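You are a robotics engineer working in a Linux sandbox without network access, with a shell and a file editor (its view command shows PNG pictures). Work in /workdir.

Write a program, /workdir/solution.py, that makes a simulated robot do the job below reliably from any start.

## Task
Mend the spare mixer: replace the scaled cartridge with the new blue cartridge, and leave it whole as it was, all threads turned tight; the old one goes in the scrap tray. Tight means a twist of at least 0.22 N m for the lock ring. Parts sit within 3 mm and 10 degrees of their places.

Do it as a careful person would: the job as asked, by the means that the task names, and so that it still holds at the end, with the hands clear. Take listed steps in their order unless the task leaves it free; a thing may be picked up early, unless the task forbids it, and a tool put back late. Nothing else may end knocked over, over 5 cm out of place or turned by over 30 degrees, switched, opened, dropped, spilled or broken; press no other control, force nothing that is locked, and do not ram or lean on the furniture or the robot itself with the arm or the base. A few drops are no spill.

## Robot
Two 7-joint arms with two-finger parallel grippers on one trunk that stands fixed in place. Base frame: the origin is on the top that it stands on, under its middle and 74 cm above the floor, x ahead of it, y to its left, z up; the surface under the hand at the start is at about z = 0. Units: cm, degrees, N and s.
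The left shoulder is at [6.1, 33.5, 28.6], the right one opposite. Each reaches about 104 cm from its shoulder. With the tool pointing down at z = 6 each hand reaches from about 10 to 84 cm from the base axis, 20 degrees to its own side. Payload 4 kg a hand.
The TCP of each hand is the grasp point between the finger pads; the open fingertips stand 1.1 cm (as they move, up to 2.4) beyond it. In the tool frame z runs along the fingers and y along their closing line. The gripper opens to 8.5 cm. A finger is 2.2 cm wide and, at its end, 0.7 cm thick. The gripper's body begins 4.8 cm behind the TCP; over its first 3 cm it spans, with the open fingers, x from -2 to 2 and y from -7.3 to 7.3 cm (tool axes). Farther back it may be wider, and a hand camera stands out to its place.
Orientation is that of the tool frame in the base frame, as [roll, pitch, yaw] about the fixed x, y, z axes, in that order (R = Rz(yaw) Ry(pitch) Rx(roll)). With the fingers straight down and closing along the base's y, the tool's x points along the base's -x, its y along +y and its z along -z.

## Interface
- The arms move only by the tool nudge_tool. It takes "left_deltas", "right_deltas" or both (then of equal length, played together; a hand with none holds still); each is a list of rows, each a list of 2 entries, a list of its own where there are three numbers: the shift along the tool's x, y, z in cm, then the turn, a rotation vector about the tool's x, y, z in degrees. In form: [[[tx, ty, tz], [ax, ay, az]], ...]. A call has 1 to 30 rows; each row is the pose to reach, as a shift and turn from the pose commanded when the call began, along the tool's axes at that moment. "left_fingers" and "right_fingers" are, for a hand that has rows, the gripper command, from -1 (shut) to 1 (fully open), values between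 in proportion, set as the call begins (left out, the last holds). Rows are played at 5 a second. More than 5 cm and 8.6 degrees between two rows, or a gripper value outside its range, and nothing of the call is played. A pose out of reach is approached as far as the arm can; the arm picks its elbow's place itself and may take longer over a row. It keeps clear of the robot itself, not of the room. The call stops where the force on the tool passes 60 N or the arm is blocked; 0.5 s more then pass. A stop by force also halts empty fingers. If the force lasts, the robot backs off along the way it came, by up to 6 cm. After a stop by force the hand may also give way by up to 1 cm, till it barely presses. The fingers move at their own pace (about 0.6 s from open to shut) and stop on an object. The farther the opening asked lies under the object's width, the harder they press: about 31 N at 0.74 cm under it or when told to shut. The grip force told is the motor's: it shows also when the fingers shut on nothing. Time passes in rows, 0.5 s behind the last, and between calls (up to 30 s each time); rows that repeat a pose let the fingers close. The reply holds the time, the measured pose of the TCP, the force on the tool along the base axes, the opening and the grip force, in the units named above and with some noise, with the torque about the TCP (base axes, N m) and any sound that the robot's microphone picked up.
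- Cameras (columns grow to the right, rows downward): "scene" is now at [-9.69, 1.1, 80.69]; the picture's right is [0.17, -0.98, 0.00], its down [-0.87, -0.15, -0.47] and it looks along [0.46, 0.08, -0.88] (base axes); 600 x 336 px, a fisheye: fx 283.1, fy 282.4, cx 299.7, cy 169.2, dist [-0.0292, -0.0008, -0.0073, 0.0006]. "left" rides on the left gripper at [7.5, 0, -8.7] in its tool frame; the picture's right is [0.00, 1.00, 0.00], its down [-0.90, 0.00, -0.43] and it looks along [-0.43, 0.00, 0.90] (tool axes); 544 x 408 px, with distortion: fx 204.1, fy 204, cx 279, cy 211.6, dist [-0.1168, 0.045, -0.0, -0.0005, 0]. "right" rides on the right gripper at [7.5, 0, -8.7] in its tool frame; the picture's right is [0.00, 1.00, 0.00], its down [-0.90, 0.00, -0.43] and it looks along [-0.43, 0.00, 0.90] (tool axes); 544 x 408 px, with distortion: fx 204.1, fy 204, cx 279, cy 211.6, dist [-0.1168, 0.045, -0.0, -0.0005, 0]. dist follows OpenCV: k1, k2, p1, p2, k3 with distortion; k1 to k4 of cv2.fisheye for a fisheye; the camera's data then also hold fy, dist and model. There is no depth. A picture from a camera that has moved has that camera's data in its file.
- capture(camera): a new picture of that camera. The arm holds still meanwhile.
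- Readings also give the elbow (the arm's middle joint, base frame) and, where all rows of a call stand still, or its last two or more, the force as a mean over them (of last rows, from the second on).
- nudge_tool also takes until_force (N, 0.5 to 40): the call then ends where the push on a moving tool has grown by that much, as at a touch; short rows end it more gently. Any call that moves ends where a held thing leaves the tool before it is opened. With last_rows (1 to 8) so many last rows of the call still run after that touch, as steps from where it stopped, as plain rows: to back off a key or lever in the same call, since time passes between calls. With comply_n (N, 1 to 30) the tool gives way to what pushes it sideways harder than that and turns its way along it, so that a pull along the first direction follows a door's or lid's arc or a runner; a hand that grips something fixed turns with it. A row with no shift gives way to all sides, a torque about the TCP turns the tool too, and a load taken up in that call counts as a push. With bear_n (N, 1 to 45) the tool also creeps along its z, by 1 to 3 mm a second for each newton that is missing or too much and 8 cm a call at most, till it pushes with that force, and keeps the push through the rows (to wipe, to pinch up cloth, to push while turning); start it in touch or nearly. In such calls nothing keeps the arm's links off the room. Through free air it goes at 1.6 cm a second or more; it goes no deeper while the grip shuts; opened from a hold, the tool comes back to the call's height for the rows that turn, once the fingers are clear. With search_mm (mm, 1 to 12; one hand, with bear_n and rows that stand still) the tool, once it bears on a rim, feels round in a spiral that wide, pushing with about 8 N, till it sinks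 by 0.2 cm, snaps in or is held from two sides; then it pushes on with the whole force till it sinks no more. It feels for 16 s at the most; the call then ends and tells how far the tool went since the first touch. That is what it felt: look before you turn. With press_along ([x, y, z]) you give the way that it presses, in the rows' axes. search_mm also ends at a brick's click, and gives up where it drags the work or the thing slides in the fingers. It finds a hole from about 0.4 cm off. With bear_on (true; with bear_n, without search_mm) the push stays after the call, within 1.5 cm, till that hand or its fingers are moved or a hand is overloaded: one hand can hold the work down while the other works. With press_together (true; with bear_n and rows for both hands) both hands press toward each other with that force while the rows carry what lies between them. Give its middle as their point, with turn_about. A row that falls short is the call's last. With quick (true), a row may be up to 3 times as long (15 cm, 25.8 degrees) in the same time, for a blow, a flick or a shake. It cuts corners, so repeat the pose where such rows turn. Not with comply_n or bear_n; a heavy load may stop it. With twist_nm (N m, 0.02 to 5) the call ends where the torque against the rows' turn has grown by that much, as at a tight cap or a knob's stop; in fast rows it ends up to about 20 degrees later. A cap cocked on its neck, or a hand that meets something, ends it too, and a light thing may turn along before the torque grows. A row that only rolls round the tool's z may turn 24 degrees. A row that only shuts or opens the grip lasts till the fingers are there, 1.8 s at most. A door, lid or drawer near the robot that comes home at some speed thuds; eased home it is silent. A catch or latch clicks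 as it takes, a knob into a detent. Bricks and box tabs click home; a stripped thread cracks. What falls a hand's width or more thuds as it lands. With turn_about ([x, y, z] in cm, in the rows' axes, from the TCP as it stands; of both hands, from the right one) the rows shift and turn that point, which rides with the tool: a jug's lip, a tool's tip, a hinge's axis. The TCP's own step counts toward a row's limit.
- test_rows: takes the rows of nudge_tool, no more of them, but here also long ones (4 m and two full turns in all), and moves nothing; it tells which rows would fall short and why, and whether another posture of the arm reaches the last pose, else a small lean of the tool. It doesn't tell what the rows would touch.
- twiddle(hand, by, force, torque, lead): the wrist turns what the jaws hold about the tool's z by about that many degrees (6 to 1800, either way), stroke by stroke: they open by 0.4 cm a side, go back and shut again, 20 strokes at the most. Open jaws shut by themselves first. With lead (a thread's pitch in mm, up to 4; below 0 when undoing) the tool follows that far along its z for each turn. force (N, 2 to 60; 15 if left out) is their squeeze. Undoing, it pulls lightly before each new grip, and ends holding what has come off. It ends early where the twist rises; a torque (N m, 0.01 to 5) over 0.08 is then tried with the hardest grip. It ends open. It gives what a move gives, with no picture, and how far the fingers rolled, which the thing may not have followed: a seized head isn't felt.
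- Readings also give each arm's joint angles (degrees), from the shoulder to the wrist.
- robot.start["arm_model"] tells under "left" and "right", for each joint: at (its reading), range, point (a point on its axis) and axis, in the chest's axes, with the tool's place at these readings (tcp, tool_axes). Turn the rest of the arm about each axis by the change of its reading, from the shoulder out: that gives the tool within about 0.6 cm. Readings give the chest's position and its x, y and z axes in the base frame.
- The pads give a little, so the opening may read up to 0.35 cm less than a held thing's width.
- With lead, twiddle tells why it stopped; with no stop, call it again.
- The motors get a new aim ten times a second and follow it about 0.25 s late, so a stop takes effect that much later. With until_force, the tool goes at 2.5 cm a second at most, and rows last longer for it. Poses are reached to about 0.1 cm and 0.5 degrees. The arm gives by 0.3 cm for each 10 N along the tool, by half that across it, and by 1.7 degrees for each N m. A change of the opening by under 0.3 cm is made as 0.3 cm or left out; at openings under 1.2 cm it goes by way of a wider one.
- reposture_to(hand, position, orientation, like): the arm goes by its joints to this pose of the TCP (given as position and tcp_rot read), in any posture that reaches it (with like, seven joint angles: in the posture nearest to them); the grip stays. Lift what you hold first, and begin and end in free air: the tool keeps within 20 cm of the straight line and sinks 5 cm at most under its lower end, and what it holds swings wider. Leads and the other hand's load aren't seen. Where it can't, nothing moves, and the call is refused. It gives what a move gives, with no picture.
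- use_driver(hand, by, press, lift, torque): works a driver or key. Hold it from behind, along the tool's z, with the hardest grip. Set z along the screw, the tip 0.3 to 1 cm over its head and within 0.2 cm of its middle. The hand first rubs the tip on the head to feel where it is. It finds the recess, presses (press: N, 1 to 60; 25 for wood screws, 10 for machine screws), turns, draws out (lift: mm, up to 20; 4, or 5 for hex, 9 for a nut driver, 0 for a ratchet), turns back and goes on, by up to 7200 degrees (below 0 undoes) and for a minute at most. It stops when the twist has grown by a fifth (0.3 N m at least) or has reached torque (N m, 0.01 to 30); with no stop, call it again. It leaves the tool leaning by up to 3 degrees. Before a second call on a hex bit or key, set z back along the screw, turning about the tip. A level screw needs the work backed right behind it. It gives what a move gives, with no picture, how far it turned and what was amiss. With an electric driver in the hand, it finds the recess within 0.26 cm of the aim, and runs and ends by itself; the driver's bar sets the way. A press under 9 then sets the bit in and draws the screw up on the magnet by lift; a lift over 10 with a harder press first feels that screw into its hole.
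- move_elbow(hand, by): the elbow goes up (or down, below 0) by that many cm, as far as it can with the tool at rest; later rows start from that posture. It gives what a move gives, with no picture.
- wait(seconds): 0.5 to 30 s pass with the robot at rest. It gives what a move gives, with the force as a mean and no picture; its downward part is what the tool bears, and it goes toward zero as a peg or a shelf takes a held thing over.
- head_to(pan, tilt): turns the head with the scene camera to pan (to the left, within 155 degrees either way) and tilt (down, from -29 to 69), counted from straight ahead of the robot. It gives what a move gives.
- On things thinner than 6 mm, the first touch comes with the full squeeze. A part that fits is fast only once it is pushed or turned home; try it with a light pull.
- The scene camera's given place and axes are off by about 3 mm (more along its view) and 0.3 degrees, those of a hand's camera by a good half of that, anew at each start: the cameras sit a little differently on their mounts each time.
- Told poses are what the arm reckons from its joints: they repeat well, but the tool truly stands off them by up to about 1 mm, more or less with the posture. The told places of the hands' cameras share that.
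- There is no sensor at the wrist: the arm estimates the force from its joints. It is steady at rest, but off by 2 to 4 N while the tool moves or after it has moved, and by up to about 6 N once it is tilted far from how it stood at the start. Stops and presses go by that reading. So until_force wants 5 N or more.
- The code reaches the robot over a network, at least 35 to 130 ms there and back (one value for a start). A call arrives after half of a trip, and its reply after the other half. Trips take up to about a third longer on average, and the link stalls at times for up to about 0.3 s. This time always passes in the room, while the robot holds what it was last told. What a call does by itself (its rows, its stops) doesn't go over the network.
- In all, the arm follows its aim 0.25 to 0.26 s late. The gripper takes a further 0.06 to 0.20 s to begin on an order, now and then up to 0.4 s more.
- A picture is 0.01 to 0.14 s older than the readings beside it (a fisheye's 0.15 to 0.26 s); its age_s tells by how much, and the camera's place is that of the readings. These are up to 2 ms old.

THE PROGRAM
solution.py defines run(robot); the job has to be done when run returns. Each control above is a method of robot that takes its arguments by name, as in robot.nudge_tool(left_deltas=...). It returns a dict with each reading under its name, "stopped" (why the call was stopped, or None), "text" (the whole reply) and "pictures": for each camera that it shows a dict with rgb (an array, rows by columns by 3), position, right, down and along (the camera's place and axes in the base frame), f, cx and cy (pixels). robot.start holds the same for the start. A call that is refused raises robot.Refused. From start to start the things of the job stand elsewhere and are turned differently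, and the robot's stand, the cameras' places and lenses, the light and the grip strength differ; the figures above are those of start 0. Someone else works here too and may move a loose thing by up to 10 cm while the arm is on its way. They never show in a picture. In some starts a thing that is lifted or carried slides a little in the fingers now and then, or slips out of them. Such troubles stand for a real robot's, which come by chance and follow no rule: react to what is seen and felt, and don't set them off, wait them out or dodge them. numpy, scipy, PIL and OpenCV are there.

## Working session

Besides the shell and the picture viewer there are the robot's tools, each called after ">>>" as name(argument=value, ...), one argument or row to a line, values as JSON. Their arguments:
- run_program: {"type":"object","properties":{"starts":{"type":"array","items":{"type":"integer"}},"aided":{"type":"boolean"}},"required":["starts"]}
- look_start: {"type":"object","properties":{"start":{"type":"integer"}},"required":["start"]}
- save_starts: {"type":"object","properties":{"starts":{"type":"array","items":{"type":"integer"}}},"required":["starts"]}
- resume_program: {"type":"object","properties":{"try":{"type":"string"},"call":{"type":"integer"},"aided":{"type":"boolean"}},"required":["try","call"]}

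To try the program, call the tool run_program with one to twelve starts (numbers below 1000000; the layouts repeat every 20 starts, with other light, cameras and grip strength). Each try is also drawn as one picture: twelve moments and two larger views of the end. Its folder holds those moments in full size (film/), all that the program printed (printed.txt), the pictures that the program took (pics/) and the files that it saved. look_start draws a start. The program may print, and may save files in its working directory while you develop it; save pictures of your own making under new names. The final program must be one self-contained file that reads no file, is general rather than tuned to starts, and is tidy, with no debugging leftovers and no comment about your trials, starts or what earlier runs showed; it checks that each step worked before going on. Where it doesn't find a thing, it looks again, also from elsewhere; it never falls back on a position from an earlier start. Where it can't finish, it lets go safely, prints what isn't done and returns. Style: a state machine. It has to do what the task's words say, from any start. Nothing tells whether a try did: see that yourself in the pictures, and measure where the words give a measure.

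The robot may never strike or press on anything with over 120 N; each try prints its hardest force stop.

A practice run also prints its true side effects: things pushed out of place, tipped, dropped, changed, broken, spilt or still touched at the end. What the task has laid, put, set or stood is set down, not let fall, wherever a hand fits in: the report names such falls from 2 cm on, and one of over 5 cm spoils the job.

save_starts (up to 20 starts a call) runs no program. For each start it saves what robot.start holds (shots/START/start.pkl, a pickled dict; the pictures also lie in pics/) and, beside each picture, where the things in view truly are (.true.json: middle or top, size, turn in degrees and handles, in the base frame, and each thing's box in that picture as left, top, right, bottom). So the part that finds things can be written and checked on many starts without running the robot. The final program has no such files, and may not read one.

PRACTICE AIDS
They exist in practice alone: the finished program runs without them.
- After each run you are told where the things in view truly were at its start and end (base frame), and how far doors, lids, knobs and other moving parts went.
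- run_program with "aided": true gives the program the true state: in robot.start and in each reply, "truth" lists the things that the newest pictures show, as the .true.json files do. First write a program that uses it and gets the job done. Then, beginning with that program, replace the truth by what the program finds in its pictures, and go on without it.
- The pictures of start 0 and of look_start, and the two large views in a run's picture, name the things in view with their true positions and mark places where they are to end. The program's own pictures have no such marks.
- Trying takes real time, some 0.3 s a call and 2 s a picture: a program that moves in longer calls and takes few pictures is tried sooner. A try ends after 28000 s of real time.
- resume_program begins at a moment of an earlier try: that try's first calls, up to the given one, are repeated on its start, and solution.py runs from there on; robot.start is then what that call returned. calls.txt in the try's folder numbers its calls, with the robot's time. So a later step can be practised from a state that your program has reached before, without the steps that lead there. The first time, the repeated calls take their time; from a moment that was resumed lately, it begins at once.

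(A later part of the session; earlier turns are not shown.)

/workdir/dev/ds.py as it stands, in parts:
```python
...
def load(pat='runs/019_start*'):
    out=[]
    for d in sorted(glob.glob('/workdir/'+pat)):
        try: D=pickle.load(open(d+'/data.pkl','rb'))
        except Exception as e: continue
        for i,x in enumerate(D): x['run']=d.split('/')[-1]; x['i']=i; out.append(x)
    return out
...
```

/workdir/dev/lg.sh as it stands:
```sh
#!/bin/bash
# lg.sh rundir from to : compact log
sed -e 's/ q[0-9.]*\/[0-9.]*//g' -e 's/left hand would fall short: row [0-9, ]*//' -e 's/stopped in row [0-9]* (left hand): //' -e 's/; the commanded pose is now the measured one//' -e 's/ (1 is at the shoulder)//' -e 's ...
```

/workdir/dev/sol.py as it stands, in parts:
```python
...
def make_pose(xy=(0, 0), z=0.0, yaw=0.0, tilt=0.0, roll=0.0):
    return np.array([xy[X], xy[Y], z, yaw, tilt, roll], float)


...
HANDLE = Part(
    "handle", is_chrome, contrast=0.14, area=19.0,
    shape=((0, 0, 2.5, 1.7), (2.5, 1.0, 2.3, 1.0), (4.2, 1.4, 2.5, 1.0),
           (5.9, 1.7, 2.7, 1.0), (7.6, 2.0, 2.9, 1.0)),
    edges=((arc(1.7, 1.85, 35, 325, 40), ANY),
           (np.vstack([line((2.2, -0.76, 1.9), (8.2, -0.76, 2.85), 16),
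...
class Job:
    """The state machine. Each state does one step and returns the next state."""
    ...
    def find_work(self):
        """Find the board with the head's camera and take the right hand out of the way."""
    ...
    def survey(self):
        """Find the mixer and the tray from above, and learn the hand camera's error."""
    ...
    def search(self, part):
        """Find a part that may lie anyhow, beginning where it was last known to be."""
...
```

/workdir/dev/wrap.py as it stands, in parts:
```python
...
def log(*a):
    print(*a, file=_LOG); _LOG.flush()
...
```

View /tmp/m3311.png

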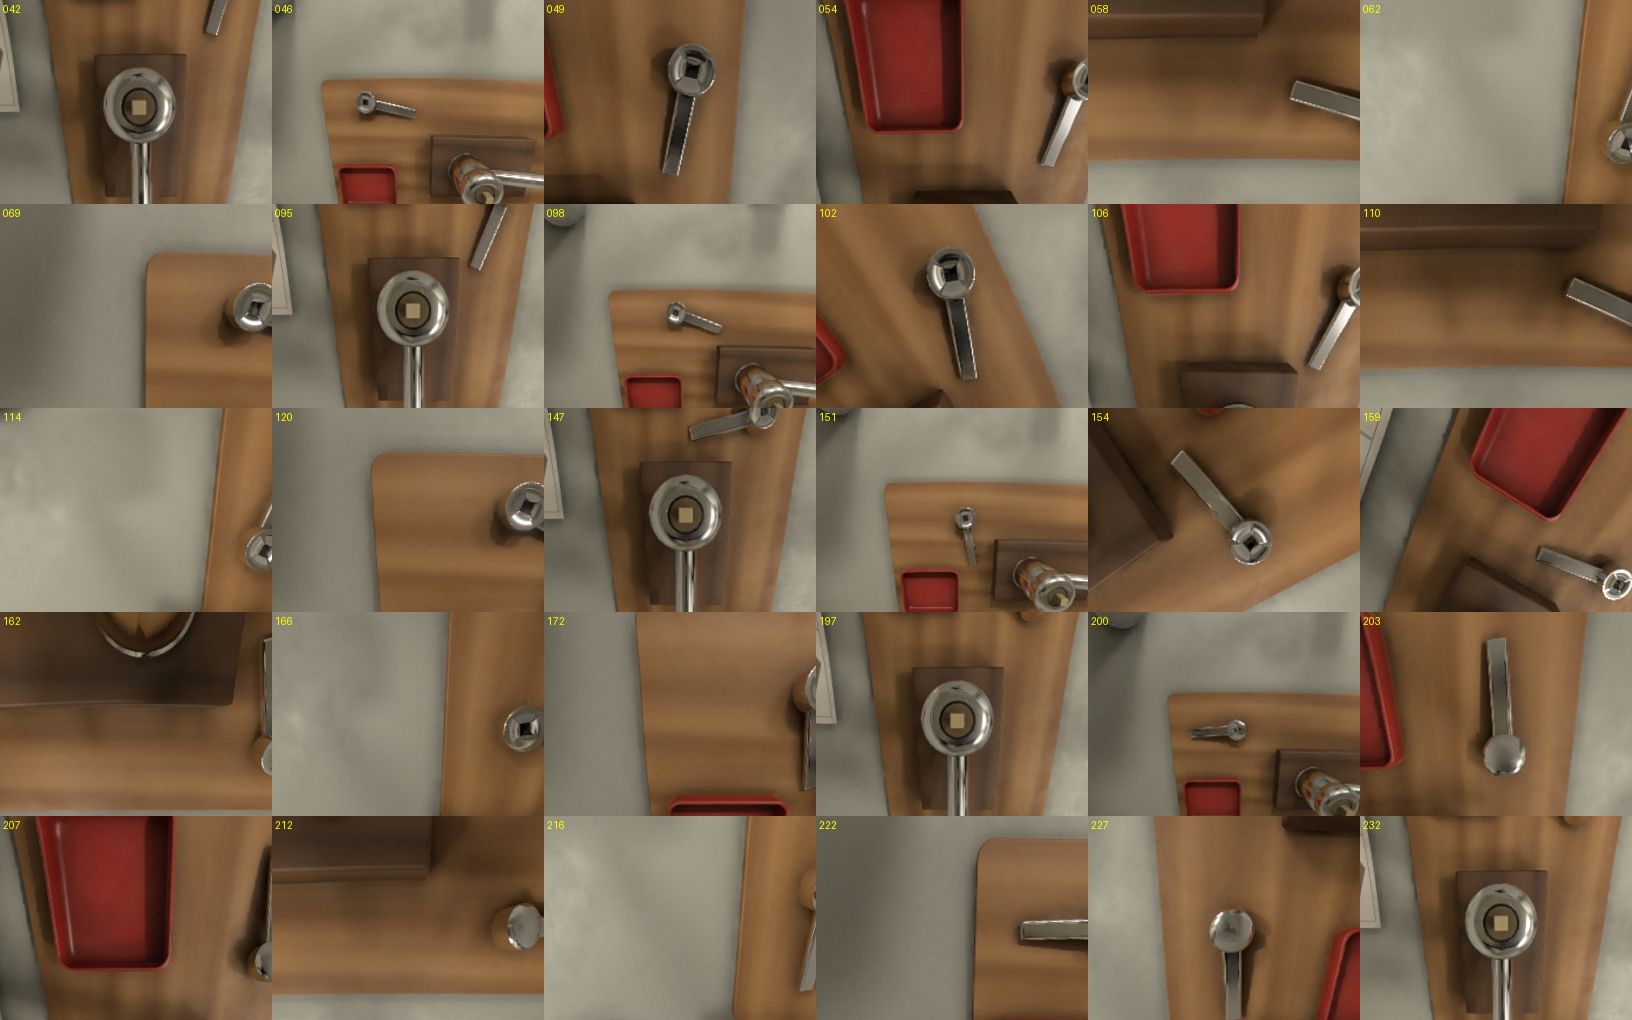

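```bash
cd /workdir; cat dev/sol.py dev/wrap.py > solution.py; python3 -m py_compile solution.py && echo ok
```

```text
ok
```

>>> run_program(
  starts=[3311],
  aided=true,
)

```text
start 3311: the program ran to its end; ended at 590 s after 345 calls; force stops 0; side effects: none; picture: runs/062_start3311/film.png
truly, at the start (base frame, cm): blue cartridge middle [33.0, 21.7, 4.4], turned 98.0 degrees; dome cover middle [35.1, -1.5, 15.3], turned -90.0 degrees; mixer handle middle [35.1, 1.9, 18.5], turned -90.0 degrees; mixer scrap top [39.6, -19.5, 1.4], turned -90.0 degrees; spare mixer middle [35.1, 3.4, 8.1], turned -90.0 degrees; mixer parts board middle [33.6, 1.0, 0.5], turned -90.0 degrees; scrap tray middle [39.6, -19.5, 2.3], turned -90.0 degrees; mixer leaflet middle [61.1, -23.2, 13.3], turned -95.0 degrees; tidy tray middle [56.6, -14.0, 78.2], turned -90.0 degrees; tidy parts board middle [59.1, -14.0, 78.7], turned -90.0 degrees
truly, at the end (base frame, cm): dome cover middle [35.1, -1.5, 15.3], turned -92.0 degrees; mixer handle middle [35.1, 1.9, 18.5], turned -90.0 degrees; scaled cartridge middle [39.6, -19.6, 4.8], turned -89.0 degrees; mixer scrap top [39.6, -19.5, 1.4], turned -90.0 degrees; spare mixer middle [35.1, 3.3, 8.1], turned -90.0 degrees; mixer parts board middle [33.6, 1.0, 0.5], turned -90.0 degrees; scrap tray middle [39.6, -19.5, 2.3], turned -90.0 degrees; mixer leaflet middle [61.1, -23.2, 13.3], turned -95.0 degrees
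put_on: the lock ring has slipped
The mixer is mended.
```

```bash
cd /workdir; cat > dev/prep_h.py <<'E'

LIMIT = 400
def prepare(job):
    job.find_work(); job.survey()
    job.astray = HANDLE
    t = P.T.get('mixer handle')
    job.places[HANDLE] = make_pose(t['centre'] if t else job.board.pose, 1.0)
    job.find_work = job.inspect
    job.take_off = job.unscrew = job.put_on = job.leave
_ck = Job.check_hold
def _c(s):
    if s.held: log('   hold', P.n, P.last['time'], 'op', s.arm.opening, 'w', s.held.width, s.arm.pose, [P.T['mixer handle'].get(k) for k in ('centre', 'yaw', 'tilt')])
    return _ck(s)
Job.check_hold = _c
E
cat dev/sol.py dev/wrap.py dev/prep_h.py > solution.py; python3 -m py_compile solution.py && echo ok
```

```text
ok
```

>>> resume_program(
  try="061_start3311",
  call=32,
  aided=true,
)

```text
start 3311: the program ran to its end; ended at 516 s after 321 calls; force stops 0; side effects: none; picture: runs/063_start3311/film.png
truly, at the start (base frame, cm): blue cartridge middle [33.0, 21.7, 4.4], turned 98.0 degrees; dome cover middle [35.1, -1.5, 15.3], turned -90.0 degrees; mixer handle middle [35.1, 1.9, 18.5], turned -90.0 degrees; mixer scrap top [39.6, -19.5, 1.4], turned -90.0 degrees; spare mixer middle [35.1, 3.4, 8.1], turned -90.0 degrees; mixer parts board middle [33.6, 1.0, 0.5], turned -90.0 degrees; scrap tray middle [39.6, -19.5, 2.3], turned -90.0 degrees; mixer leaflet middle [61.1, -23.2, 13.3], turned -95.0 degrees; tidy tray middle [56.6, -14.0, 78.2], turned -90.0 degrees; tidy parts board middle [59.1, -14.0, 78.7], turned -90.0 degrees
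truly, at the end (base frame, cm): blue cartridge middle [33.0, 21.7, 4.4], turned 98.0 degrees; lock ring middle [35.1, -1.5, 14.9], turned -90.0 degrees; dome cover middle [35.1, -1.5, 15.3], turned -90.0 degrees; mixer handle middle [30.0, -23.0, 1.8], turned 69.0 degrees; scaled cartridge middle [35.1, -1.6, 15.2], turned -90.0 degrees; mixer scrap top [40.0, -19.5, 1.4], turned -90.0 degrees; spare mixer middle [35.1, 3.4, 8.1], turned -90.0 degrees; mixer parts board middle [33.6, 1.0, 0.5], turned -90.0 degrees; scrap tray middle [40.0, -19.5, 2.3], turned -90.0 degrees; mixer leaflet middle [61.1, -23.2, 13.3], turned -95.0 degrees
retrieve: the handle has slipped
retrieve: the handle has slipped
retrieve: the handle has slipped
Not done: scaled cartridge, blue cartridge, lock ring, dome cover, handle not in place.
```

```bash
cd /workdir; dev/lg.sh 063_start3311 1 150 230
```

```text
FIND_WORK call 0 t 43.5 handle
SURVEY call 4 t 47.0 handle
 look_into_mixer [35.15 -1.65 0. 90.03 0. 0. ] dome cover err [ 0.05 -0.18] 0.0 tilt 0
 look_into_mixer [34.98 -1.3 0. 89.91 0. 0. ] dome cover err [-0.12 0.17] -0.1 tilt 0
INSPECT call 13 t 58.6 dome cover
 look_into_mixer [35.07 -1.44 0. 90.39 0. 0. ] dome cover err [-0.03 0.03] 0.4 tilt 0
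RETRIEVE call 16 t 62.4 dome cover
 fallen handle [ 24.03 -18.65 3.17 75.48 -3.34 -178.82] 0.321 4.0
 search handle [ 24.03 -18.65 3.17 75.48 -3.34 -178.82] TRUE [[24.9, -15.3, 2.1], -103.0, 176]
 stands_ready False
 grab handle [ 23.84 -17.91 3.56 285.4 -30.3 -0. ] [ 0.58 -0.01 -0.66] 3.36
 unreachable (row 4: the arm would meet the other arm; short by 1.1 cm and 20.0 degrees; another posture of the arm reac
    (+3)
 !! STOP 54 126.7 [25.07, -16.01, 8.53] the held thing left the tool
 !! INHAND 126.7 mixer handle [ 0.77 -0.45 4.47] tilt 176 [28.1, -13.3, 2.1] op 0.0
 hold 54 126.7 op 0.0 w 3.36 [ 25.07 -16.01 8.53 240.5 -1. 0. ] [[28.1, -13.3, 2.1], -144.0, 176]
 ## retrieve: the handle has slipped
RECOVER call 54 t 126.7 dome cover
INSPECT call 58 t 132.7 dome cover
 look_into_mixer [35.04 -1.46 0. 89.79 0. 0. ] dome cover err [-0.06 0.01] -0.2 tilt 0
RETRIEVE call 61 t 137.9 dome cover
 fallen handle [ 25.23 -15.34 3.11 36.76 -4.56 178.37] 0.32 3.9
 search handle [ 25.23 -15.34 3.11 36.76 -4.56 178.37] TRUE [[28.1, -13.3, 2.1], -144.0, 176]
 stands_ready False
 unreachable (row 6: the arm would meet the other arm; short by 1.7 cm and 30.0 degrees; another posture
    (+2)
 grab handle [ 24.12 -15.48 3.13 186.8 59.9 0. ] [-0.61 0.02 -0.92] 3.36
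 unreachable (row 8: joint 4, 5 at its end; short by 1.1 cm and 27.0 degrees; another posture o
    (+9)
 !! STOP 109 207.0 [23.91, -17.85, 14.52] the held thing left the tool
 !! INHAND 207.0 mixer handle [-4.77 -0.07 7.89] tilt 176 [24.1, -15.7, 2.1] op 0.0
 hold 109 207.0 op 0.0 w 3.36 [ 23.91 -17.85 14.52 208. 22.2 -0. ] [[24.1, -15.7, 2.1], -111.0, 176]
 ## retrieve: the handle has slipped
RECOVER call 109 t 207.0 dome cover
INSPECT call 113 t 213.2 dome cover
 straighten [22.0, 20.4, -39.1, 85.9, -166.9, -78.3, 90.2] -> [44.2, 16.5, -6.2, 86.4, 1.4, 77.1, 9.6] 15.8 []
 look_into_mixer [35.07 -1.46 0. 89.6 0. 0. ] dome cover err [-0.03 0.01] -0.4 tilt 0
RETRIEVE call 119 t 233.8 dome cover
 unreachable (row 4: the arm would meet the other arm; short by 10.1 cm and 0.0 degrees; another posture of the arm reaches the l
 fallen handle [ 22.83 -19.02 3.08 70.31 -4.95 177.38] 0.288 4.0
 search handle [ 22.83 -19.02 3.08 70.31 -4.95 177.38] TRUE [[24.1, -15.7, 2.1], -111.0, 176]
 stands_ready False
 unreachable (row 5: the arm would meet the other arm; short by 0.2 cm and 4.0 degrees; another postu
 grab handle [ 23.1 -17.72 3.1 85. 60.1 -0. ] [-0.72 0.07 -1.1 ] 3.36
 unreachable (row 6: joint 6 at its end; short by 0.2 cm and 9.0 degrees; another posture of the 
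    (+2)
 !! STOP 155 296.8 [25.91, 8.64, 20.6] the held thing left the tool
 heard 296.8 thud
 !! INHAND 296.8 mixer handle [-6.32 -0.69 19.43] tilt 178 [20.4, 12.9, 1.9] op 0.0
 hold 155 296.8 op 0.0 w 3.36 [ 25.91 8.64 20.6 156.3 4.7 -0.3 ] [[20.4, 12.9, 1.9], -35.0, 178]
 ## retrieve: the handle has slipped
RECOVER call 155 t 296.8 dome cover
INSPECT call 159 t 302.2 dome cover
 straighten [5.2, 34.8, -76.4, 85.0, -146.4, -86.5, 122.5] -> [42.1, 16.7, -9.5, 86.5, 2.7, 77.1, 8.2] 12.9 []
 look_into_mixer [35.06 -1.44 0. 89.72 0. 0. ] dome cover err [-0.04 0.03] -0.3 tilt 0
RETRIEVE call 165 t 319.4 dome cover
 unreachable (row 3: joint 4 at its end; short by 7.7 cm and 37.0 degrees; another posture of the ar
    (+5)
 fallen handle [ 23.13 10.93 3.09 145.81 -1.6 175.68] 0.198 4.1
 search handle [ 23.13 10.93 3.09 145.81 -1.6 175.68] TRUE [[20.4, 12.9, 1.9], -35.0, 178]
 stands_ready False
 unreachable (row 4: joint 4 at its end; short by 2.0 cm and 16.0 degrees; 
    (+28)
 grab handle [ 23.27 10.66 3.54 115.5 -15. 0. ] [ 0.16 0.06 -0.47] 3.36
 unreachable (row 4: joint 4 at its end; short by 0.9 cm and 3.0 degrees; another posture of t
 !! INHAND 389.5 mixer handle [-0.01 0.01 0.02] tilt 88 [29.9, -21.9, 13.5] op 3.36
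 hold 234 390.8 op 3.36 w 3.36 [ 30.55 -19.54 13.66 118. 78.7 -1.8 ] [[30.1, -22.0, 10.5], 34.0, 88]
 hold 235 395.9 op 3.36 w 3.36 [ 30.63 -19.62 8.95 118.6 79.3 -1.3 ] [[30.1, -22.1, 5.8], 33.0, 88]
 hold 236 397.2 op 3.36 w 3.36 [ 30.59 -19.58 8.92 119.3 78.9 -0.2 ] [[30.1, -22.0, 5.8], 33.0, 88]
 touch 8.95 lowest 0.0 true-believed [ 0.66 -1.17 0.47 -0.03 28.16] off axis 
 !! MOVED 398.6 mixer handle [30.1, -22.0, 5.8] 33.0 -> [31.3, -21.5, 2.6] 48.0 125
 release [ 28.4 -15.75 9.85 118.1 78.4 -1.3 ]
INSPECT call 238 t 399.7 dome cover
 look_into_mixer [35.05 -1.46 0. 89.68 0. 0. ] dome cover err [-0.05 0.01] -0.3 tilt 0
RETRIEVE call 242 t 407.9 dome cover
 unreachable (row 5: the arm would meet the other arm; short by 3.5 cm and 50.0 degrees; no clear posture reaches the last 
    (+3)
 fallen handle [ 32.68 -18.15 3.23 227.48 1.54 -122.19] 0.309 4.0
 search handle [ 32.68 -18.15 3.23 227.48 1.54 -122.19] TRUE [[31.3, -21.5, 2.6], 48.0, 125]
 stands_ready False
 touch 7.22 lowest 2.95
 !! MOVED 454.0 mixer handle [31.5, -21.7, 2.5] 48.0 -> [30.0, -23.0, 1.8] 69.0 21
 drag handle [ 28.57 -18.55 10.08 120.1 0.2 -0.2 ] believed [ 27.68 -18.15 3.23 227.48 1.54 -122.19] TRUE [[30.0, -23.0, 1.8], 69.0, 21]
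INSPECT call 276 t 455.9 dome cover
 look_into_mixer [35.05 -1.46 0. 89.43 0. 0. ] dome cover err [-0.05 0.01] -0.6 tilt 0
RETRIEVE call 280 t 460.2 dome cover
 unreachable (row 7: the arm would meet the other arm; short by 8.6 cm and 0.0 degrees; no clear posture reaches the last pose fr
    (+2)
 fallen handle [ 31.01 -19.4 1.42 248.36 18.77 -13.32] 0.281 4.1
 search handle [ 31.01 -19.4 1.42 248.36 18.77 -13.32] TRUE [[30.0, -23.0, 1.8], 69.0, 21]
 measure handle [ 31.35 -19.56 1.58 249.91 19. 0. ] err [0.03 0. ] 0.9 tilt 21
 stands_ready True
INSPECT call 310 t 495.7 dome cover
 straighten [97.5, 30.7, 78.6, 87.7, -29.7, 86.4, -86.9] -> [43.2, 16.7, -8.2, 86.4, 2.6, 77.1, 8.5] 8.3 []
 look_into_mixer [35.05 -1.47 0. 89.79 0. 0. ] dome cover err [-0.05 0. ] -0.2 tilt 0
LEAVE call 316 t 509.9 dome cover
 ## Not done: scaled cartridge, blue cartridge, lock ring, dome cover, handle not in place.
END 321 516.3 [('blue cartridge', [33.0, 21.7, 4.4], 98.0, 0), ('dome cover', [35.1, -1.5, 15.3], -90.0, 0), ('mixer handle', [30.0, -23.0, 1.8], 69.0, 21), ('spare mixer', [35.1, 3.4, 8.1], -90.0, 0), ('scrap tray', [40.0, -19.5,
```

```bash
cd /workdir/runs; python3 - <<'E'
import glob,re
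for f in sorted(glob.glob('*/log.txt')):
    L=[re.sub(r' q[0-9.]*/[0-9.]*','',l.rstrip()) for l in open(f)]
    for i,l in enumerate(L):
        m=re.search(r'search (.*?) \[.*TRUE \[\[.*?\], (-?[\d.]+), (\d+)\]',l)
        if m:
            out=[];g=''
            for k in L[i+1:]:
                if k.startswith(('INSPECT','RECOVER','END')): break
                if 'grab' in k: g=re.sub(' +',' ',k)[:90]
                if '##' in k: out.append(k.strip()[:60])
            if g: print(f.split('/')[0], m.group(1), 'tilt',m.group(3), g, out)
E
```

```text
028_start25 scaled cartridge tilt 90  grab scaled cartridge [ 44.07 -14.38 3.93 11.2 -30.2 0. ] [ 1.92 -0. -2.44] 3.76 []
031_start11 dome cover tilt 180  grab dome cover [ 30.98 -22.32 3.72 172.5 59.9 0. ] [-0.98 0.02 -0.86] 5.52 []
031_start11 dome cover tilt 180  grab dome cover [ 27.87 22.67 4.15 177.3 -30. 0. ] [ 0.49 0.02 -0.43] 5.52 []
034_start41 handle tilt 149  grab handle [22.7 0.29 3.9 50.2 29.8 0. ] [-0.96 0.13 -0.9 ] 3.4 ['## retrieve: nothing is felt under the hand']
034_start41 handle tilt 90  grab handle [ 42. 14.89 4.13 120.6 -29.8 -0.3 ] [ 0.05 -1.25 -1.34] 2.24 []
034_start41 handle tilt 19  grab handle [ 33.32 17.94 4.31 158.4 15.1 -0.1 ] [-0.06 0.06 -2.51] 3.37 []
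034_start41 handle tilt 19  grab handle [ 24.57 -9.83 4.29 -44.4 -15. -0.1 ] [ 0.06 -0.01 -2.56] 3.37 []
035_start0 lock ring tilt 167  grab lock ring [ 13.32 11.62 2.85 178.9 -15. -0.1 ] [ 0.36 -0. -0.66] 4.88 []
035_start0 lock ring tilt 90  grab lock ring [ 19.69 22.2 4.96 270.1 15.2 -0.2 ] [ 0.68 -0. -1.36] 4.8 []
035_start0 lock ring tilt 90  grab lock ring [36.26 -9.98 4.86 90.8 15.3 -0.4 ] [-0.8 0. -1.62] 4.88 []
035_start0 scaled cartridge tilt 0  grab scaled cartridge [ 32.44 -10.2 4.64 88.7 -15. -0.1 ] [-0.54 0.03 -3.55] 3.48 []
035_start2 scaled cartridge tilt 0  grab scaled cartridge [ 39.84 -14.84 5.02 1.5 -0.2 -0.1 ] [-0. -0. -3.62] 3.76 []
035_start3 scaled cartridge tilt 82  grab scaled cartridge [ 38.81 -21.55 5.3 178.2 -0.1 0.3 ] [ 0.04 -3.38 -1.75] 6.92 []
035_start3 scaled cartridge tilt 0  grab scaled cartridge [ 32.33 19.06 4.79 270.6 -14.9 -0. ] [-0.55 0.05 -3.57] 3.76 []
035_start3 blue cartridge tilt 90  grab blue cartridge [ 21.91 12.97 4.15 90.2 -30.2 -0.4 ] [ 1.9 -0. -2.48] 3.48 ['## retrieve: the hand falls short']
035_start6 handle tilt 27  grab handle [ 17.25 -3.3 4.28 -44.5 0.1 0.1 ] [ 0.46 0.05 -2.33] 3.36 []
035_start6 scaled cartridge tilt 90  grab scaled cartridge [ 35.2 -10.6 4.24 247.8 -14.9 -0.4 ] [ 2.13 -0. -1.95] 3.47 []
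035_start8 scaled cartridge tilt 0  grab scaled cartridge [32.45 -0.73 4.58 73.5 -0.1 -0.1 ] [-0.04 0. -3.62] 3.48 []
038_start2 handle tilt 0  grab handle [23.08 7.11 3.66 45.5 -0.1 0.1 ] [ 0.16 -0.19 -2.46] 3.34 []
038_start2 handle tilt 18  grab handle [ 28.28 -6.02 4.12 136.4 -0.2 0. ] [-0.25 -0.01 -2.42] 3.38 []
039_start5 handle tilt 166  grab handle [ 18.49 -0.13 3.6 214.1 -15.2 0.7 ] [ 0.25 -0.17 -1.33] 3.32 []
039_start5 handle tilt 176  grab handle [ 25.08 20.86 3.44 215.5 -45.2 0.1 ] [ 0.87 -0. -0.76] 3.35 []
039_start5 handle tilt 27  grab handle [ 23.08 -12.17 4.14 248.2 -0.1 0.2 ] [-0.47 0.04 -2.37] 3.32 []
039_start5 handle tilt 19  grab handle [29.97 11.13 3.8 71.2 29.9 -0.1 ] [ 0.82 -0.03 -2.15] 3.35 ['## retrieve: the handle has slipped']
039_start5 handle tilt 18  grab handle [ 29.6 10.82 4.05 43.7 -14.7 0.2 ] [ 0.07 0.04 -2.51] 3.32 []
040_start10 handle tilt 176  grab handle [ 18.6 10.61 3.43 79.4 -45.3 -0.2 ] [ 0.77 0.1 -0.75] 3.37 []
040_start12 dome cover tilt 180  grab dome cover [ 27.22 -24.23 3.93 184.9 -29.9 0.5 ] [ 0.51 0.02 -0.5 ] 5.52 []
040_start12 dome cover tilt 90  grab dome cover [ 25.82 16.31 5.01 271.7 -0.3 0.1 ] [ 1.07 0.02 -1.54] 5.47 []
040_start12 lock ring tilt 180  grab lock ring [ 36.09 -16.71 3.44 103.9 -14.9 0. ] [ 0.06 -0.01 -1. ] 4.84 []
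040_start12 lock ring tilt 90  grab lock ring [ 26.22 -21.78 4.45 179.1 -30.4 -0.1 ] [ 0.79 0. -1.77] 4.89 []
040_start12 scaled cartridge tilt 0  grab scaled cartridge [ 37.83 -15.57 4.47 73.7 -0.1 -0.1 ] [-0. -0.04 -3.6 ] 3.49 []
040_start13 handle tilt 166  grab handle [ 18.54 -3.14 3.38 236.5 -44.7 0.4 ] [ 0.38 -0.14 -1.35] 3.23 []
040_start14 handle tilt 176  grab handle [ 25.15 -18.38 3.69 116.6 -14.9 -0.1 ] [ 0.41 0.1 -0.39] 3.35 []
040_start14 handle tilt 90  grab handle [ 20.94 -14.92 4.15 280.6 14.6 -0.1 ] [-0.03 -1.25 -1.4 ] 2.25 ['## retrieve: row 15 steps farther than a row can; nothing mo']
040_start14 scaled cartridge tilt 90  grab scaled cartridge [ 36.99 -14.78 4.34 156.7 0.6 0.3 ] [ 2.21 0.01 -1.42] 3.85 ['## retrieve: the scaled cartridge has slipped']
040_start14 scaled cartridge tilt 0  grab scaled cartridge [20.11 -4.49 4.64 14.9 -0.2 -0. ] [ 0.03 -0. -3.6 ] 3.75 ['## retrieve: the scaled cartridge has slipped']
040_start14 scaled cartridge tilt 90  grab scaled cartridge [ 18.86 -4.92 4.26 -9.4 -15.2 -0. ] [ 2.13 -0.01 -1.92] 3.48 []
040_start15 handle tilt 176  grab handle [ 30.54 -2.25 3.64 114.6 -15. -0. ] [ 0.36 0.05 -0.47] 3.36 []
040_start15 handle tilt 90  grab handle [ 25.15 -0.84 4.09 285.7 -15.2 -0.2 ] [ 0. -1.25 -1.39] 2.24 []
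040_start15 scaled cartridge tilt 0  grab scaled cartridge [ 37.23 0.36 4.78 95.9 -15.1 0.3 ] [-0.49 -0.05 -3.62] 3.46 []
040_start15 lock ring tilt 180  grab lock ring [ 59.81 13.5 2.47 308.2 -14.8 0.3 ] [ 0.25 0. -0.72] 4.87 []
040_start15 lock ring tilt 90  grab lock ring [ 25.5 32.54 5. 183.1 -15. 0.2 ] [-0.81 -0. -1.22] 4.87 []
040_start15 lock ring tilt 90  grab lock ring [ 27.84 -1.72 4.77 92. -29.9 0.3 ] [ 0.76 -0. -1.82] 4.87 []
040_start7 scaled cartridge tilt 90  grab scaled cartridge [ 42.04 -14.99 4.05 180.4 0.2 0. ] [ 2.19 0.02 -1.45] 3.74 []
040_start7 scaled cartridge tilt 0  grab scaled cartridge [ 24.22 8.18 4.46 -44.1 0.1 -0.2 ] [ 0.07 0. -3.54] 3.46 ['## retrieve: the scaled cartridge has slipped']
042_start1 handle tilt 90  grab handle [ 17.29 -2.63 2.97 232.4 15. 0.2 ] [ 0.05 -1.25 -1.45] 2.24 []
042_start1 handle tilt 90  grab handle [ 29.86 21.3 3.96 -30.4 0. -0.1 ] [-0.03 -1.25 -1.35] 2.24 []
042_start1 lock ring tilt 180  grab lock ring [ 33.19 -13.45 3.46 -30.3 -30.2 0.1 ] [ 0.15 -0.02 -1.03] 4.87 []
042_start1 lock ring tilt 90  grab lock ring [38.78 15.44 4.79 87.7 15.1 0.4 ] [ 0.85 0. -1.18] 4.87 []
042_start1 lock ring tilt 90  grab lock ring [ 27.16 -22.86 4.88 89.8 0.1 0. ] [ 0.87 -0. -1.42] 4.87 []
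042_start1 scaled cartridge tilt 83  grab scaled cartridge [ 35.74 -10.57 4.33 97. -15.2 0.1 ] [ 1.99 0.05 -2.31] 3.46 []
042_start13 handle tilt 176  grab handle [ 21.52 12.33 3.27 275. 59.9 -0.4 ] [-0.91 -0.06 -0.77] 3.34 []
042_start13 lock ring tilt 144  grab lock ring [ 32.43 -19.52 4.04 184.2 67.9 -0. ] [-0.44 -0.05 -0.67] 4.9 []
042_start13 lock ring tilt 90  grab lock ring [ 42. 14.35 5.18 241.1 -0.1 0.3 ] [-0.86 -0. -1.42] 4.79 ['## retrieve: the hand falls short']
042_start14 handle tilt 23  grab handle [ 15.29 10.89 3.82 183.9 0. 0. ] [-0.46 0.03 -2.37] 3.35 []
042_start14 lock ring tilt 180  grab lock ring [ 38.87 -5.86 3.45 179.9 -30. -0.2 ] [ 0.31 -0.04 -0.78] 4.88 []
042_start14 lock ring tilt 90  grab lock ring [ 18.47 20.23 4.63 240. -45. 0. ] [ 0.55 0. -2.04] 4.85 ['## retrieve: the lock ring has slipped']
042_start14 lock ring tilt 180  grab lock ring [ 18.45 27.04 2.47 79.8 -30.3 0.4 ] [ 0.44 -0.12 -1.01] 4.88 []
042_start14 lock ring tilt 90  grab lock ring [ 24.08 -28.57 4.98 149. -0.1 0.3 ] [ 0.86 0. -1.38] 4.85 []
042_start15 handle tilt 29  grab handle [ 18.17 22.59 3.56 266.9 30. 0.1 ] [ 0.4 0.25 -2.87] 3.6 []
042_start9 lock ring tilt 180  grab lock ring [ 23.36 -16.62 3.45 14.4 -29.9 -0.2 ] [ 0.16 0.01 -1.21] 4.84 []
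042_start9 lock ring tilt 90  grab lock ring [ 20.55 13.05 4.5 239.9 -30.2 -0.3 ] [ 0.73 -0. -1.84] 4.84 []
044_start9 scaled cartridge tilt 90  grab scaled cartridge [ 34.92 -25.01 4.53 270.2 0. 0.1 ] [ 2.2 0.02 -1.53] 3.41 []
047_start15 handle tilt 90  grab handle [ 21.28 16.25 4.14 282.1 15.1 0.2 ] [-0.03 -1.25 -1.35] 2.24 []
047_start15 scaled cartridge tilt 90  grab scaled cartridge [ 36.32 -1.18 4.24 78. -14.9 0.4 ] [ 0.05 3.4 -1.4 ] 6.79 []
047_start15 scaled cartridge tilt 90  grab scaled cartridge [ 40.79 31.48 4.37 183.3 0.2 -0.4 ] [-2.17 -0. -1.45] 3.43 []
047_start16 handle tilt 173  grab handle [ 19.6 -3.86 3.56 114.5 -29.8 0.2 ] [ 0.35 0.08 -1.02] 3.35 []
047_start16 handle tilt 176  grab handle [ 24.08 -24.48 3.09 150.5 60. -0.3 ] [-0.53 -0. -1.04] 3.35 []
047_start18 handle tilt 176  grab handle [ 16.24 -3.8 3.58 90.2 -29.9 -0.1 ] [ 0.53 0.06 -0.57] 3.37 []
047_start18 handle tilt 176  grab handle [ 21.65 -25.59 3.49 182.8 -44.9 0.1 ] [ 0.67 0.01 -0.87] 3.37 []
047_start3 handle tilt 11  grab handle [ 12.51 -2.35 3.08 228.7 0.2 0.1 ] [ 0.27 0.09 -2.44] 3.4 []
047_start3 scaled cartridge tilt 90  grab scaled cartridge [ 33.26 -11.16 4.29 -7.7 0.3 0. ] [-2.2 -0.01 -1.48] 3.72 []
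047_start3 handle tilt 176  grab handle [ 22.59 -11.57 3.5 260.3 -44.8 0.1 ] [ 0.88 0.01 -0.69] 3.36 []
047_start4 handle tilt 179  grab handle [ 17.31 -9.73 3.56 3.3 -29.9 0. ] [ 0.28 0.03 -0.92] 3.36 ['## retrieve: the handle has slipped']
047_start4 handle tilt 178  grab handle [ 14.78 -10.54 3.56 25.8 -30. 0. ] [ 0.27 0.09 -0.93] 3.36 []
047_start4 handle tilt 176  grab handle [ 25.34 -27.71 3.52 186.8 -15.1 -0.1 ] [ 0.11 -0.06 -0.69] 3.36 []
047_start4 scaled cartridge tilt 66  grab scaled cartridge [ 32.19 -21.61 5.15 93. -0.1 0.3 ] [-1.96 0.16 -2.41] 3.67 []
047_start6 handle tilt 166  grab handle [ 13.57 9.22 2.83 191.2 -15.1 -0. ] [ 0.57 -0.13 -0.45] 3.36 []
047_start6 handle tilt 90  grab handle [ 19.73 -7.58 4. 283.3 -30. 0. ] [ 0.04 -1.25 -1.39] 2.24 []
047_start6 scaled cartridge tilt 90  grab scaled cartridge [ 37.49 -11.69 4.38 63.7 0.1 0.1 ] [ 0. 3.4 -1.42] 6.8 []
047_start6 scaled cartridge tilt 90  grab scaled cartridge [20.16 -5.33 4.34 29.2 -0.1 -0.3 ] [-0.02 3.4 -1.4 ] 6.8 []
047_start6 scaled cartridge tilt 90  grab scaled cartridge [20.01 -5.42 4.29 30.1 0.2 -0.2 ] [ 0.03 3.4 -1.45] 6.8 []
047_start6 scaled cartridge tilt 90  grab scaled cartridge [20.42 -5.32 4.3 29.8 -0.1 0. ] [ 0.01 3.4 -1.42] 6.8 []
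047_start6 scaled cartridge tilt 90  grab scaled cartridge [ 18.88 -4.73 4.22 300.4 0.2 0.1 ] [-2.2 -0. -1.38] 3.72 []
047_start6 blue cartridge tilt 90  grab blue cartridge [ 22.97 17.73 4.39 283.2 15.1 0.2 ] [ 2.11 -0. -0.85] 3.81 ['## retrieve: there is no room for the blue cartridge']
048_start11 handle tilt 176  grab handle [ 13.67 11.87 2.15 305.9 59.7 0.3 ] [-0.88 0.07 -0.86] 3.35 []
048_start11 handle tilt 90  grab handle [ 33.45 -22.4 4.15 5. 15. -0. ] [-0.03 1.25 -1.44] 2.24 []
049_start11 handle tilt 176  grab handle [ 15.16 10.8 2.57 0.8 -30.3 0.3 ] [ 0.63 -0.13 -0.49] 3.4 []
049_start11 handle tilt 176  grab handle [ 25.76 -2.48 3.57 145.6 30.4 -0.1 ] [-0.46 0.01 -0.41] 3.35 []
050_start15 handle tilt 90  grab handle [ 26.97 -4.86 3.73 294.4 14.9 -0. ] [-3.82 -1.26 -2.05] 0.66 []
051_start110 scaled cartridge tilt 90  grab scaled cartridge [ 39.06 -2.32 3.93 -12.3 15. 0.1 ] [-2.12 -0. -2.03] 3.43 []
052_start120 lock ring tilt 0  grab lock ring [ 39.39 4.87 3.54 185.4 -29.9 -0.3 ] [ 0.28 0.07 -0.74] 4.85 []
052_start120 lock ring tilt 180  grab lock ring [ 16.89 9.06 3.49 -2.4 -15. -0.4 ] [ 0.23 -0.07 -0.86] 4.88 []
052_start120 lock ring tilt 180  grab lock ring [ 37.93 13.87 3.45 246.8 -29.8 -0. ] [ 0.34 0.09 -0.83] 4.85 []
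052_start120 lock ring tilt 90  grab lock ring [20.28 8.35 5.01 0.9 0.2 -0.1 ] [-0.89 0.01 -1.31] 4.92 []
052_start120 lock ring tilt 180  grab lock ring [ 37.27 22.51 3.48 168.1 -30. 0.1 ] [ 0.28 0.01 -0.86] 4.88 []
052_start120 lock ring tilt 90  grab lock ring [ 19.91 8.83 4.81 177.7 14.9 -0. ] [ 0.78 -0. -1.17] 4.88 []
052_start120 lock ring tilt 90  grab lock ring [ 38.45 15.27 4.55 271.2 44.8 -0.3 ] [-0.62 0. -1.98] 4.88 []
052_start120 blue cartridge tilt 0  grab blue cartridge [ 34.94 16.63 6.22 -13.6 15. 0. ] [ 0.56 0.04 -3.55] 3.44 []
052_start121 lock ring tilt 180  grab lock ring [ 34.25 -10.66 3.51 78.2 -30.1 0.3 ] [ 0.07 -0.01 -1.28] 4.87 []
052_start121 lock ring tilt 90  grab lock ring [40.07 15.59 4.43 88.2 15.4 0.2 ] [ 0.82 0. -1.1 ] 4.87 ['## retrieve: the lock ring has slipped']
052_start121 dome cover tilt 180  grab dome cover [ 27.48 -23.88 3.8 -20.6 -30.1 -0.4 ] [ 0.53 0. -0.47] 5.42 []
052_start121 dome cover tilt 90  grab dome cover [ 25.23 -22.34 4.78 119.7 -14.7 0.3 ] [ 1.06 -0. -1.66] 5.49 []
052_start121 handle tilt 176  grab handle [ 25.07 5.6 3.61 310. -14.8 0.2 ] [ 3.86 -0.09 -1.51] 1.61 []
052_start121 handle tilt 176  grab handle [ 28.29 14.74 3.42 13.7 -45.2 0.2 ] [ 0.39 0.06 -0.92] 3.36 ['## retrieve: nothing is felt under the hand']
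052_start125 dome cover tilt 180  grab dome cover [ 29.81 -26.49 4.3 -3. -30.1 0. ] [ 0.56 -0.01 -0.43] 5.52 []
052_start125 dome cover tilt 90  grab dome cover [ 25.28 -27.59 5.38 118.5 0.4 0.2 ] [ 1.1 -0.01 -1.36] 5.48 []
052_start128 dome cover tilt 168  grab dome cover [ 23.03 -19.15 3.42 275.1 -15.2 0.1 ] [ 0.46 -0. -0.34] 5.54 []
052_start128 dome cover tilt 90  grab dome cover [21.98 -8.35 4.64 5.6 45. 0.2 ] [-0.62 0.01 -2.29] 5.54 []
052_start128 scaled cartridge tilt 0  grab scaled cartridge [ 35.32 -1.12 4.4 90.8 -30. 0.3 ] [-1.07 -0.04 -3.37] 3.43 []
052_start129 handle tilt 0  grab handle [ 10.01 -7.06 2.39 198.4 0. -0.2 ] [ 0. -0.01 -2.49] 3.33 []
052_start129 dome cover tilt 90  grab dome cover [ 13.72 -9.83 4.01 154.3 -29.8 0.2 ] [ 0.91 -0. -2.08] 5.42 []
052_start132 dome cover tilt 180  grab dome cover [ 31.71 -31.18 4.37 232.7 -30.2 0.2 ] [ 0.53 -0.01 -0.37] 5.48 []
052_start132 dome cover tilt 90  grab dome cover [ 29.14 16.36 5.25 238.2 -30. -0.3 ] [ 0.94 -0. -1.95] 5.48 []
052_start132 scaled cartridge tilt 61  grab scaled cartridge [ 39.48 -16.42 5.14 257.1 14.8 -0.3 ] [ 2.09 -0.2 -1.97] 3.48 []
052_start132 handle tilt 19  grab handle [17.03 -6.96 3.35 99.7 0. 0.2 ] [-0.34 -0.02 -2.45] 3.36 []
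053_start6 scaled cartridge tilt 90  grab scaled cartridge [ 36.74 -10.24 4.3 136.5 0.2 0.1 ] [ 2.22 0. -1.39] 3.44 []
054_start18 scaled cartridge tilt 90  grab scaled cartridge [ 35.75 -23.04 4.09 123.1 0.2 0.1 ] [ 2.21 0. -1.44] 3.47 []
054_start18 scaled cartridge tilt 90  grab scaled cartridge [ 22.83 -25.98 4.11 269.3 -0.1 0.1 ] [-2.23 -0. -1.4 ] 3.43 []
054_start18 scaled cartridge tilt 90  grab scaled cartridge [ 22.78 -25.86 4.09 269.7 0.1 -0.1 ] [-2.21 -0. -1.38] 3.47 []
054_start18 scaled cartridge tilt 90  grab scaled cartridge [ 22.78 -25.79 4.18 272.3 0.4 -0.3 ] [-2.24 0.01 -1.12] 3.43 []
054_start18 scaled cartridge tilt 90  grab scaled cartridge [ 21.93 -26.05 4.03 268.1 0.1 0.2 ] [-2.16 0. -1.4 ] 3.67 []
054_start18 scaled cartridge tilt 90  grab scaled cartridge [ 23. -25.87 4.12 269.5 0. 0. ] [-2.22 0.01 -1.46] 3.4 []
055_start18 scaled cartridge tilt 90  grab scaled cartridge [ 40.34 -15.32 4.12 123.5 0.5 -0.1 ] [ 2.22 0. -1.35] 3.43 []
063_start3311 handle tilt 176  grab handle [ 23.84 -17.91 3.56 285.4 -30.3 -0. ] [ 0.58 -0.01 -0.66] 3.36 ['## retrieve: the handle has slipped']
063_start3311 handle tilt 176  grab handle [ 24.12 -15.48 3.13 186.8 59.9 0. ] [-0.61 0.02 -0.92] 3.36 ['## retrieve: the handle has slipped']
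063_start3311 handle tilt 176  grab handle [ 23.1 -17.72 3.1 85. 60.1 -0. ] [-0.72 0.07 -1.1 ] 3.36 ['## retrieve: the handle has slipped']
063_start3311 handle tilt 178  grab handle [ 23.27 10.66 3.54 115.5 -15. 0. ] [ 0.16 0.06 -0.47] 3.36 []
```

```bash
cd /workdir/runs; for f in */printed.txt; do n=$(grep -c "slipped" $f); if [ $n -gt 0 ]; then echo "$(dirname $f): $(grep slipped $f | sed 's/ has slipped//; s/the //' | tr '\n' ';')"; fi; done; ls | wc -l
```

```text
023_start5: put_away: scaled cartridge;
024_start14: put_away: lock ring;put_on: handle;
024_start7: put_on: blue cartridge;
024_start8: put_on: lock ring;
024_start9: put_away: lock ring;put_on: lock ring;
026_start34: put_on: blue cartridge;
027_start21: put_on: lock ring;put_on: handle;put_on: handle;
027_start26: put_away: lock ring;
027_start38: put_away: handle;
028_start24: put_on: blue cartridge;
028_start25: put_away: scaled cartridge;
031_start11: put_away: dome cover;
031_start4: put_away: lock ring;put_away: scaled cartridge;
032_start41: put_away: handle;
033_start41: put_away: handle;
034_start41: put_away: handle;
035_start0: put_away: handle;put_away: dome cover;put_away: lock ring;put_away: scaled cartridge;put_on: blue cartridge;
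035_start2: put_away: lock ring;put_away: scaled cartridge;put_on: blue cartridge;put_on: dome cover;put_on: handle;
035_start3: put_away: scaled cartridge;put_on: blue cartridge;put_on: lock ring;put_on: dome cover;
035_start5: put_away: handle;
035_start6: put_away: handle;put_away: scaled cartridge;put_on: blue cartridge;put_on: lock ring;
035_start8: put_away: handle;put_away: scaled cartridge;put_on: blue cartridge;
039_start5: retrieve: handle;
040_start1: put_away: handle;put_away: dome cover;
040_start10: put_away: handle;
040_start12: put_away: handle;put_away: dome cover;put_away: lock ring;put_away: scaled cartridge;
040_start13: put_away: handle;
040_start14: put_away: handle;put_away: dome cover;put_away: lock ring;put_away: scaled cartridge;retrieve: scaled cartridge;retrieve: scaled cartridge;
040_start15: put_away: handle;put_away: dome cover;put_away: lock ring;put_away: scaled cartridge;put_on: lock ring;put_on: dome cover;
040_start7: put_away: handle;put_away: dome cover;put_away: lock ring;put_away: scaled cartridge;retrieve: scaled cartridge;put_on: blue cartridge;put_on: lock ring;
040_start9: put_away: handle;put_away: dome cover;
042_start1: put_away: handle;put_away: dome cover;put_away: lock ring;put_away: scaled cartridge;
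042_start10: put_away: handle;put_away: dome cover;put_away: lock ring;put_away: scaled cartridge;
042_start13: put_away: handle;put_away: dome cover;put_away: lock ring;put_away: scaled cartridge;
042_start14: put_away: handle;put_away: dome cover;put_away: lock ring;retrieve: lock ring;put_away: scaled cartridge;
042_start15: put_away: handle;put_away: dome cover;
042_start9: put_away: handle;put_away: dome cover;put_away: lock ring;put_away: scaled cartridge;
047_start11: put_away: handle;
047_start15: put_away: handle;put_away: dome cover;put_away: lock ring;put_away: scaled cartridge;put_on: blue cartridge;
047_start16: put_away: handle;put_away: dome cover;put_away: lock ring;
047_start18: put_away: handle;put_away: dome cover;put_away: lock ring;put_away: scaled cartridge;
047_start19: put_away: handle;put_away: dome cover;put_away: lock ring;
047_start3: put_away: handle;put_away: dome cover;put_away: lock ring;put_away: scaled cartridge;put_on: blue cartridge;put_on: handle;
047_start4: put_away: handle;retrieve: handle;put_away: dome cover;put_away: lock ring;put_away: scaled cartridge;put_on: lock ring;
047_start6: put_away: handle;put_away: dome cover;put_away: lock ring;put_away: scaled cartridge;put_on: blue cartridge;
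051_start110: put_away: scaled cartridge;
052_start120: put_away: handle;put_away: dome cover;put_away: lock ring;put_away: scaled cartridge;put_on: blue cartridge;
052_start121: put_away: handle;put_away: dome cover;put_away: lock ring;retrieve: lock ring;put_away: scaled cartridge;put_on: lock ring;put_on: dome cover;put_on: handle;
052_start122: put_away: handle;
052_start125: put_away: handle;put_away: dome cover;put_away: lock ring;put_away: scaled cartridge;
052_start127: put_away: handle;put_away: dome cover;
052_start128: put_away: handle;put_away: dome cover;put_away: lock ring;put_away: scaled cartridge;
052_start129: put_away: handle;put_away: dome cover;put_away: lock ring;put_away: scaled cartridge;put_on: dome cover;
052_start132: put_away: handle;put_away: dome cover;put_away: lock ring;put_away: scaled cartridge;put_on: blue cartridge;put_on: handle;
056_start201: put_away: dome cover;
056_start203: put_on: blue cartridge;
057_start218: put_on: handle;put_on: handle;
061_start3307: put_on: dome cover;
061_start3311: put_away: handle;retrieve: handle;retrieve: handle;retrieve: handle;
062_start3311: put_on: lock ring;
063_start3311: retrieve: handle;retrieve: handle;retrieve: handle;
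198
```

```bash
cd /workdir; cp dev/sol.py solution.py; cd runs/061_start3311; sed -n 186,225p calls.txt | tr '\n' ';'; echo; python3 - <<'E'
import json,glob,numpy as np,pickle
for f in sorted(glob.glob('pics/*_left.json')):
    n=int(f[5:8])
    if n>225:
        j=json.load(open(f)); r=j['right']
        print(n, np.round(j['position'],1), 'yaw', round((np.degrees(np.arctan2(r[1],r[0]))-90+45)%360-45))
s=pickle.load(open(glob.glob('/workdir/shots/*/start.pkl')[0],'rb'))
m=s['arm_model']['left']
print([j['range'] for j in (m['joints'] if 'joints' in m else m)])
E
```

```text
186 312.1 s nudge_tool;187 314.1 s nudge_tool;188 314.2 s capture;189 317.9 s test_rows;190 318.9 s nudge_tool;191 325.5 s nudge_tool;192 327.6 s nudge_tool;193 327.7 s capture;194 327.9 s test_rows;195 327.9 s test_rows;196 334.3 s nudge_tool;197 334.4 s capture;198 336.0 s nudge_tool;199 337.0 s nudge_tool;200 340.8 s nudge_tool;201 342.0 s nudge_tool;202 342.9 s nudge_tool;203 344.4 s nudge_tool;204 347.2 s nudge_tool;205 348.7 s nudge_tool;206 350.1 s nudge_tool;207 351.0 s test_rows;208 357.7 s nudge_tool;209 359.9 s nudge_tool;210 365.1 s nudge_tool;211 366.1 s nudge_tool;212 367.4 s nudge_tool;213 368.6 s nudge_tool;214 368.7 s test_rows;215 369.6 s nudge_tool;216 376.0 s nudge_tool;217 376.1 s capture;218 377.7 s nudge_tool;219 378.6 s nudge_tool;220 383.2 s nudge_tool;221 384.4 s nudge_tool;222 385.6 s nudge_tool;223 388.8 s nudge_tool;224 391.3 s nudge_tool;225 392.3 s nudge_tool;
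227 [ 26.1 -14.4  19.8] yaw 272
232 [35.  -1.4 32.6] yaw 90
253 [35.  -1.6 32.5] yaw 90
305 [35.  -1.5 32.5] yaw 90
308 [ 39.8 -19.5  26. ] yaw 90
327 [35.  -1.5 32.5] yaw 90
330 [ 39.7 -19.5  26. ] yaw 90
333 [34.9 -1.4 32.7] yaw 90
337 [32.9 21.7 22.3] yaw 90
340 [31.9 28.9 22.1] yaw 277
342 [31.8 29.  17.1] yaw 278
354 [35.1 -1.5 32.5] yaw 90
363 [35.1 -1.4 32.6] yaw 90
366 [25.8 14.6 19.7] yaw 90
369 [18.2 14.6 17. ] yaw 0
371 [18.2 14.5 12. ] yaw 0
384 [35.1 -1.4 32.6] yaw 90
434 [34.9 -1.5 32.6] yaw 90
437 [41.7 19.2 19.8] yaw 90
440 [49.2 19.1 17.2] yaw 180
444 [49.2 19.  12.2] yaw 180
457 [35.  -1.5 32.6] yaw 90
467 [35.  -1.4 32.5] yaw 90
470 [ 26.2 -14.3  19.6] yaw 273
475 [ 26.9 -25.   14.8] yaw 94
481 [ 26.9 -25.2   9.8] yaw 93
505 [35.  -1.4 32.6] yaw 90
514 [34.9 -1.5 32.5] yaw 90Traceback (most recent call last):
  File "<stdin>", line 9, in <module>
TypeError: string indices must be integers, not 'str'
```

```bash
cd /workdir/runs; python3 - <<'E'
import glob,re,collections
c=collections.Counter()
for f in sorted(glob.glob('0[2-6]*/log.txt')):
    L=[re.sub(r' q[0-9.]*/[0-9.]*','',l.rstrip()) for l in open(f)]
    st=None;part=None;unre=0
    for l in L:
        m=re.match(r'([A-Z_]+) call \d+ t [\d.]+ (.*)',l)
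        if m: st=m.group(1); top=m.group(2); unre=0
        if 'unreachable' in l: unre+=1; why=l.strip()[:130]
        m=re.match(r'\s+release \[(.*)\]',l)
        if m and st=='PUT_AWAY' and top=='dome cover':
            v=[float(x) for x in m.group(1).split()]
            k=round(v[3]/30)*30; c[k]+=1
            if k!=90: print(f, v[:4], unre, why if unre else '')
print(c)
E
```

```text
Counter({90: 60})
```

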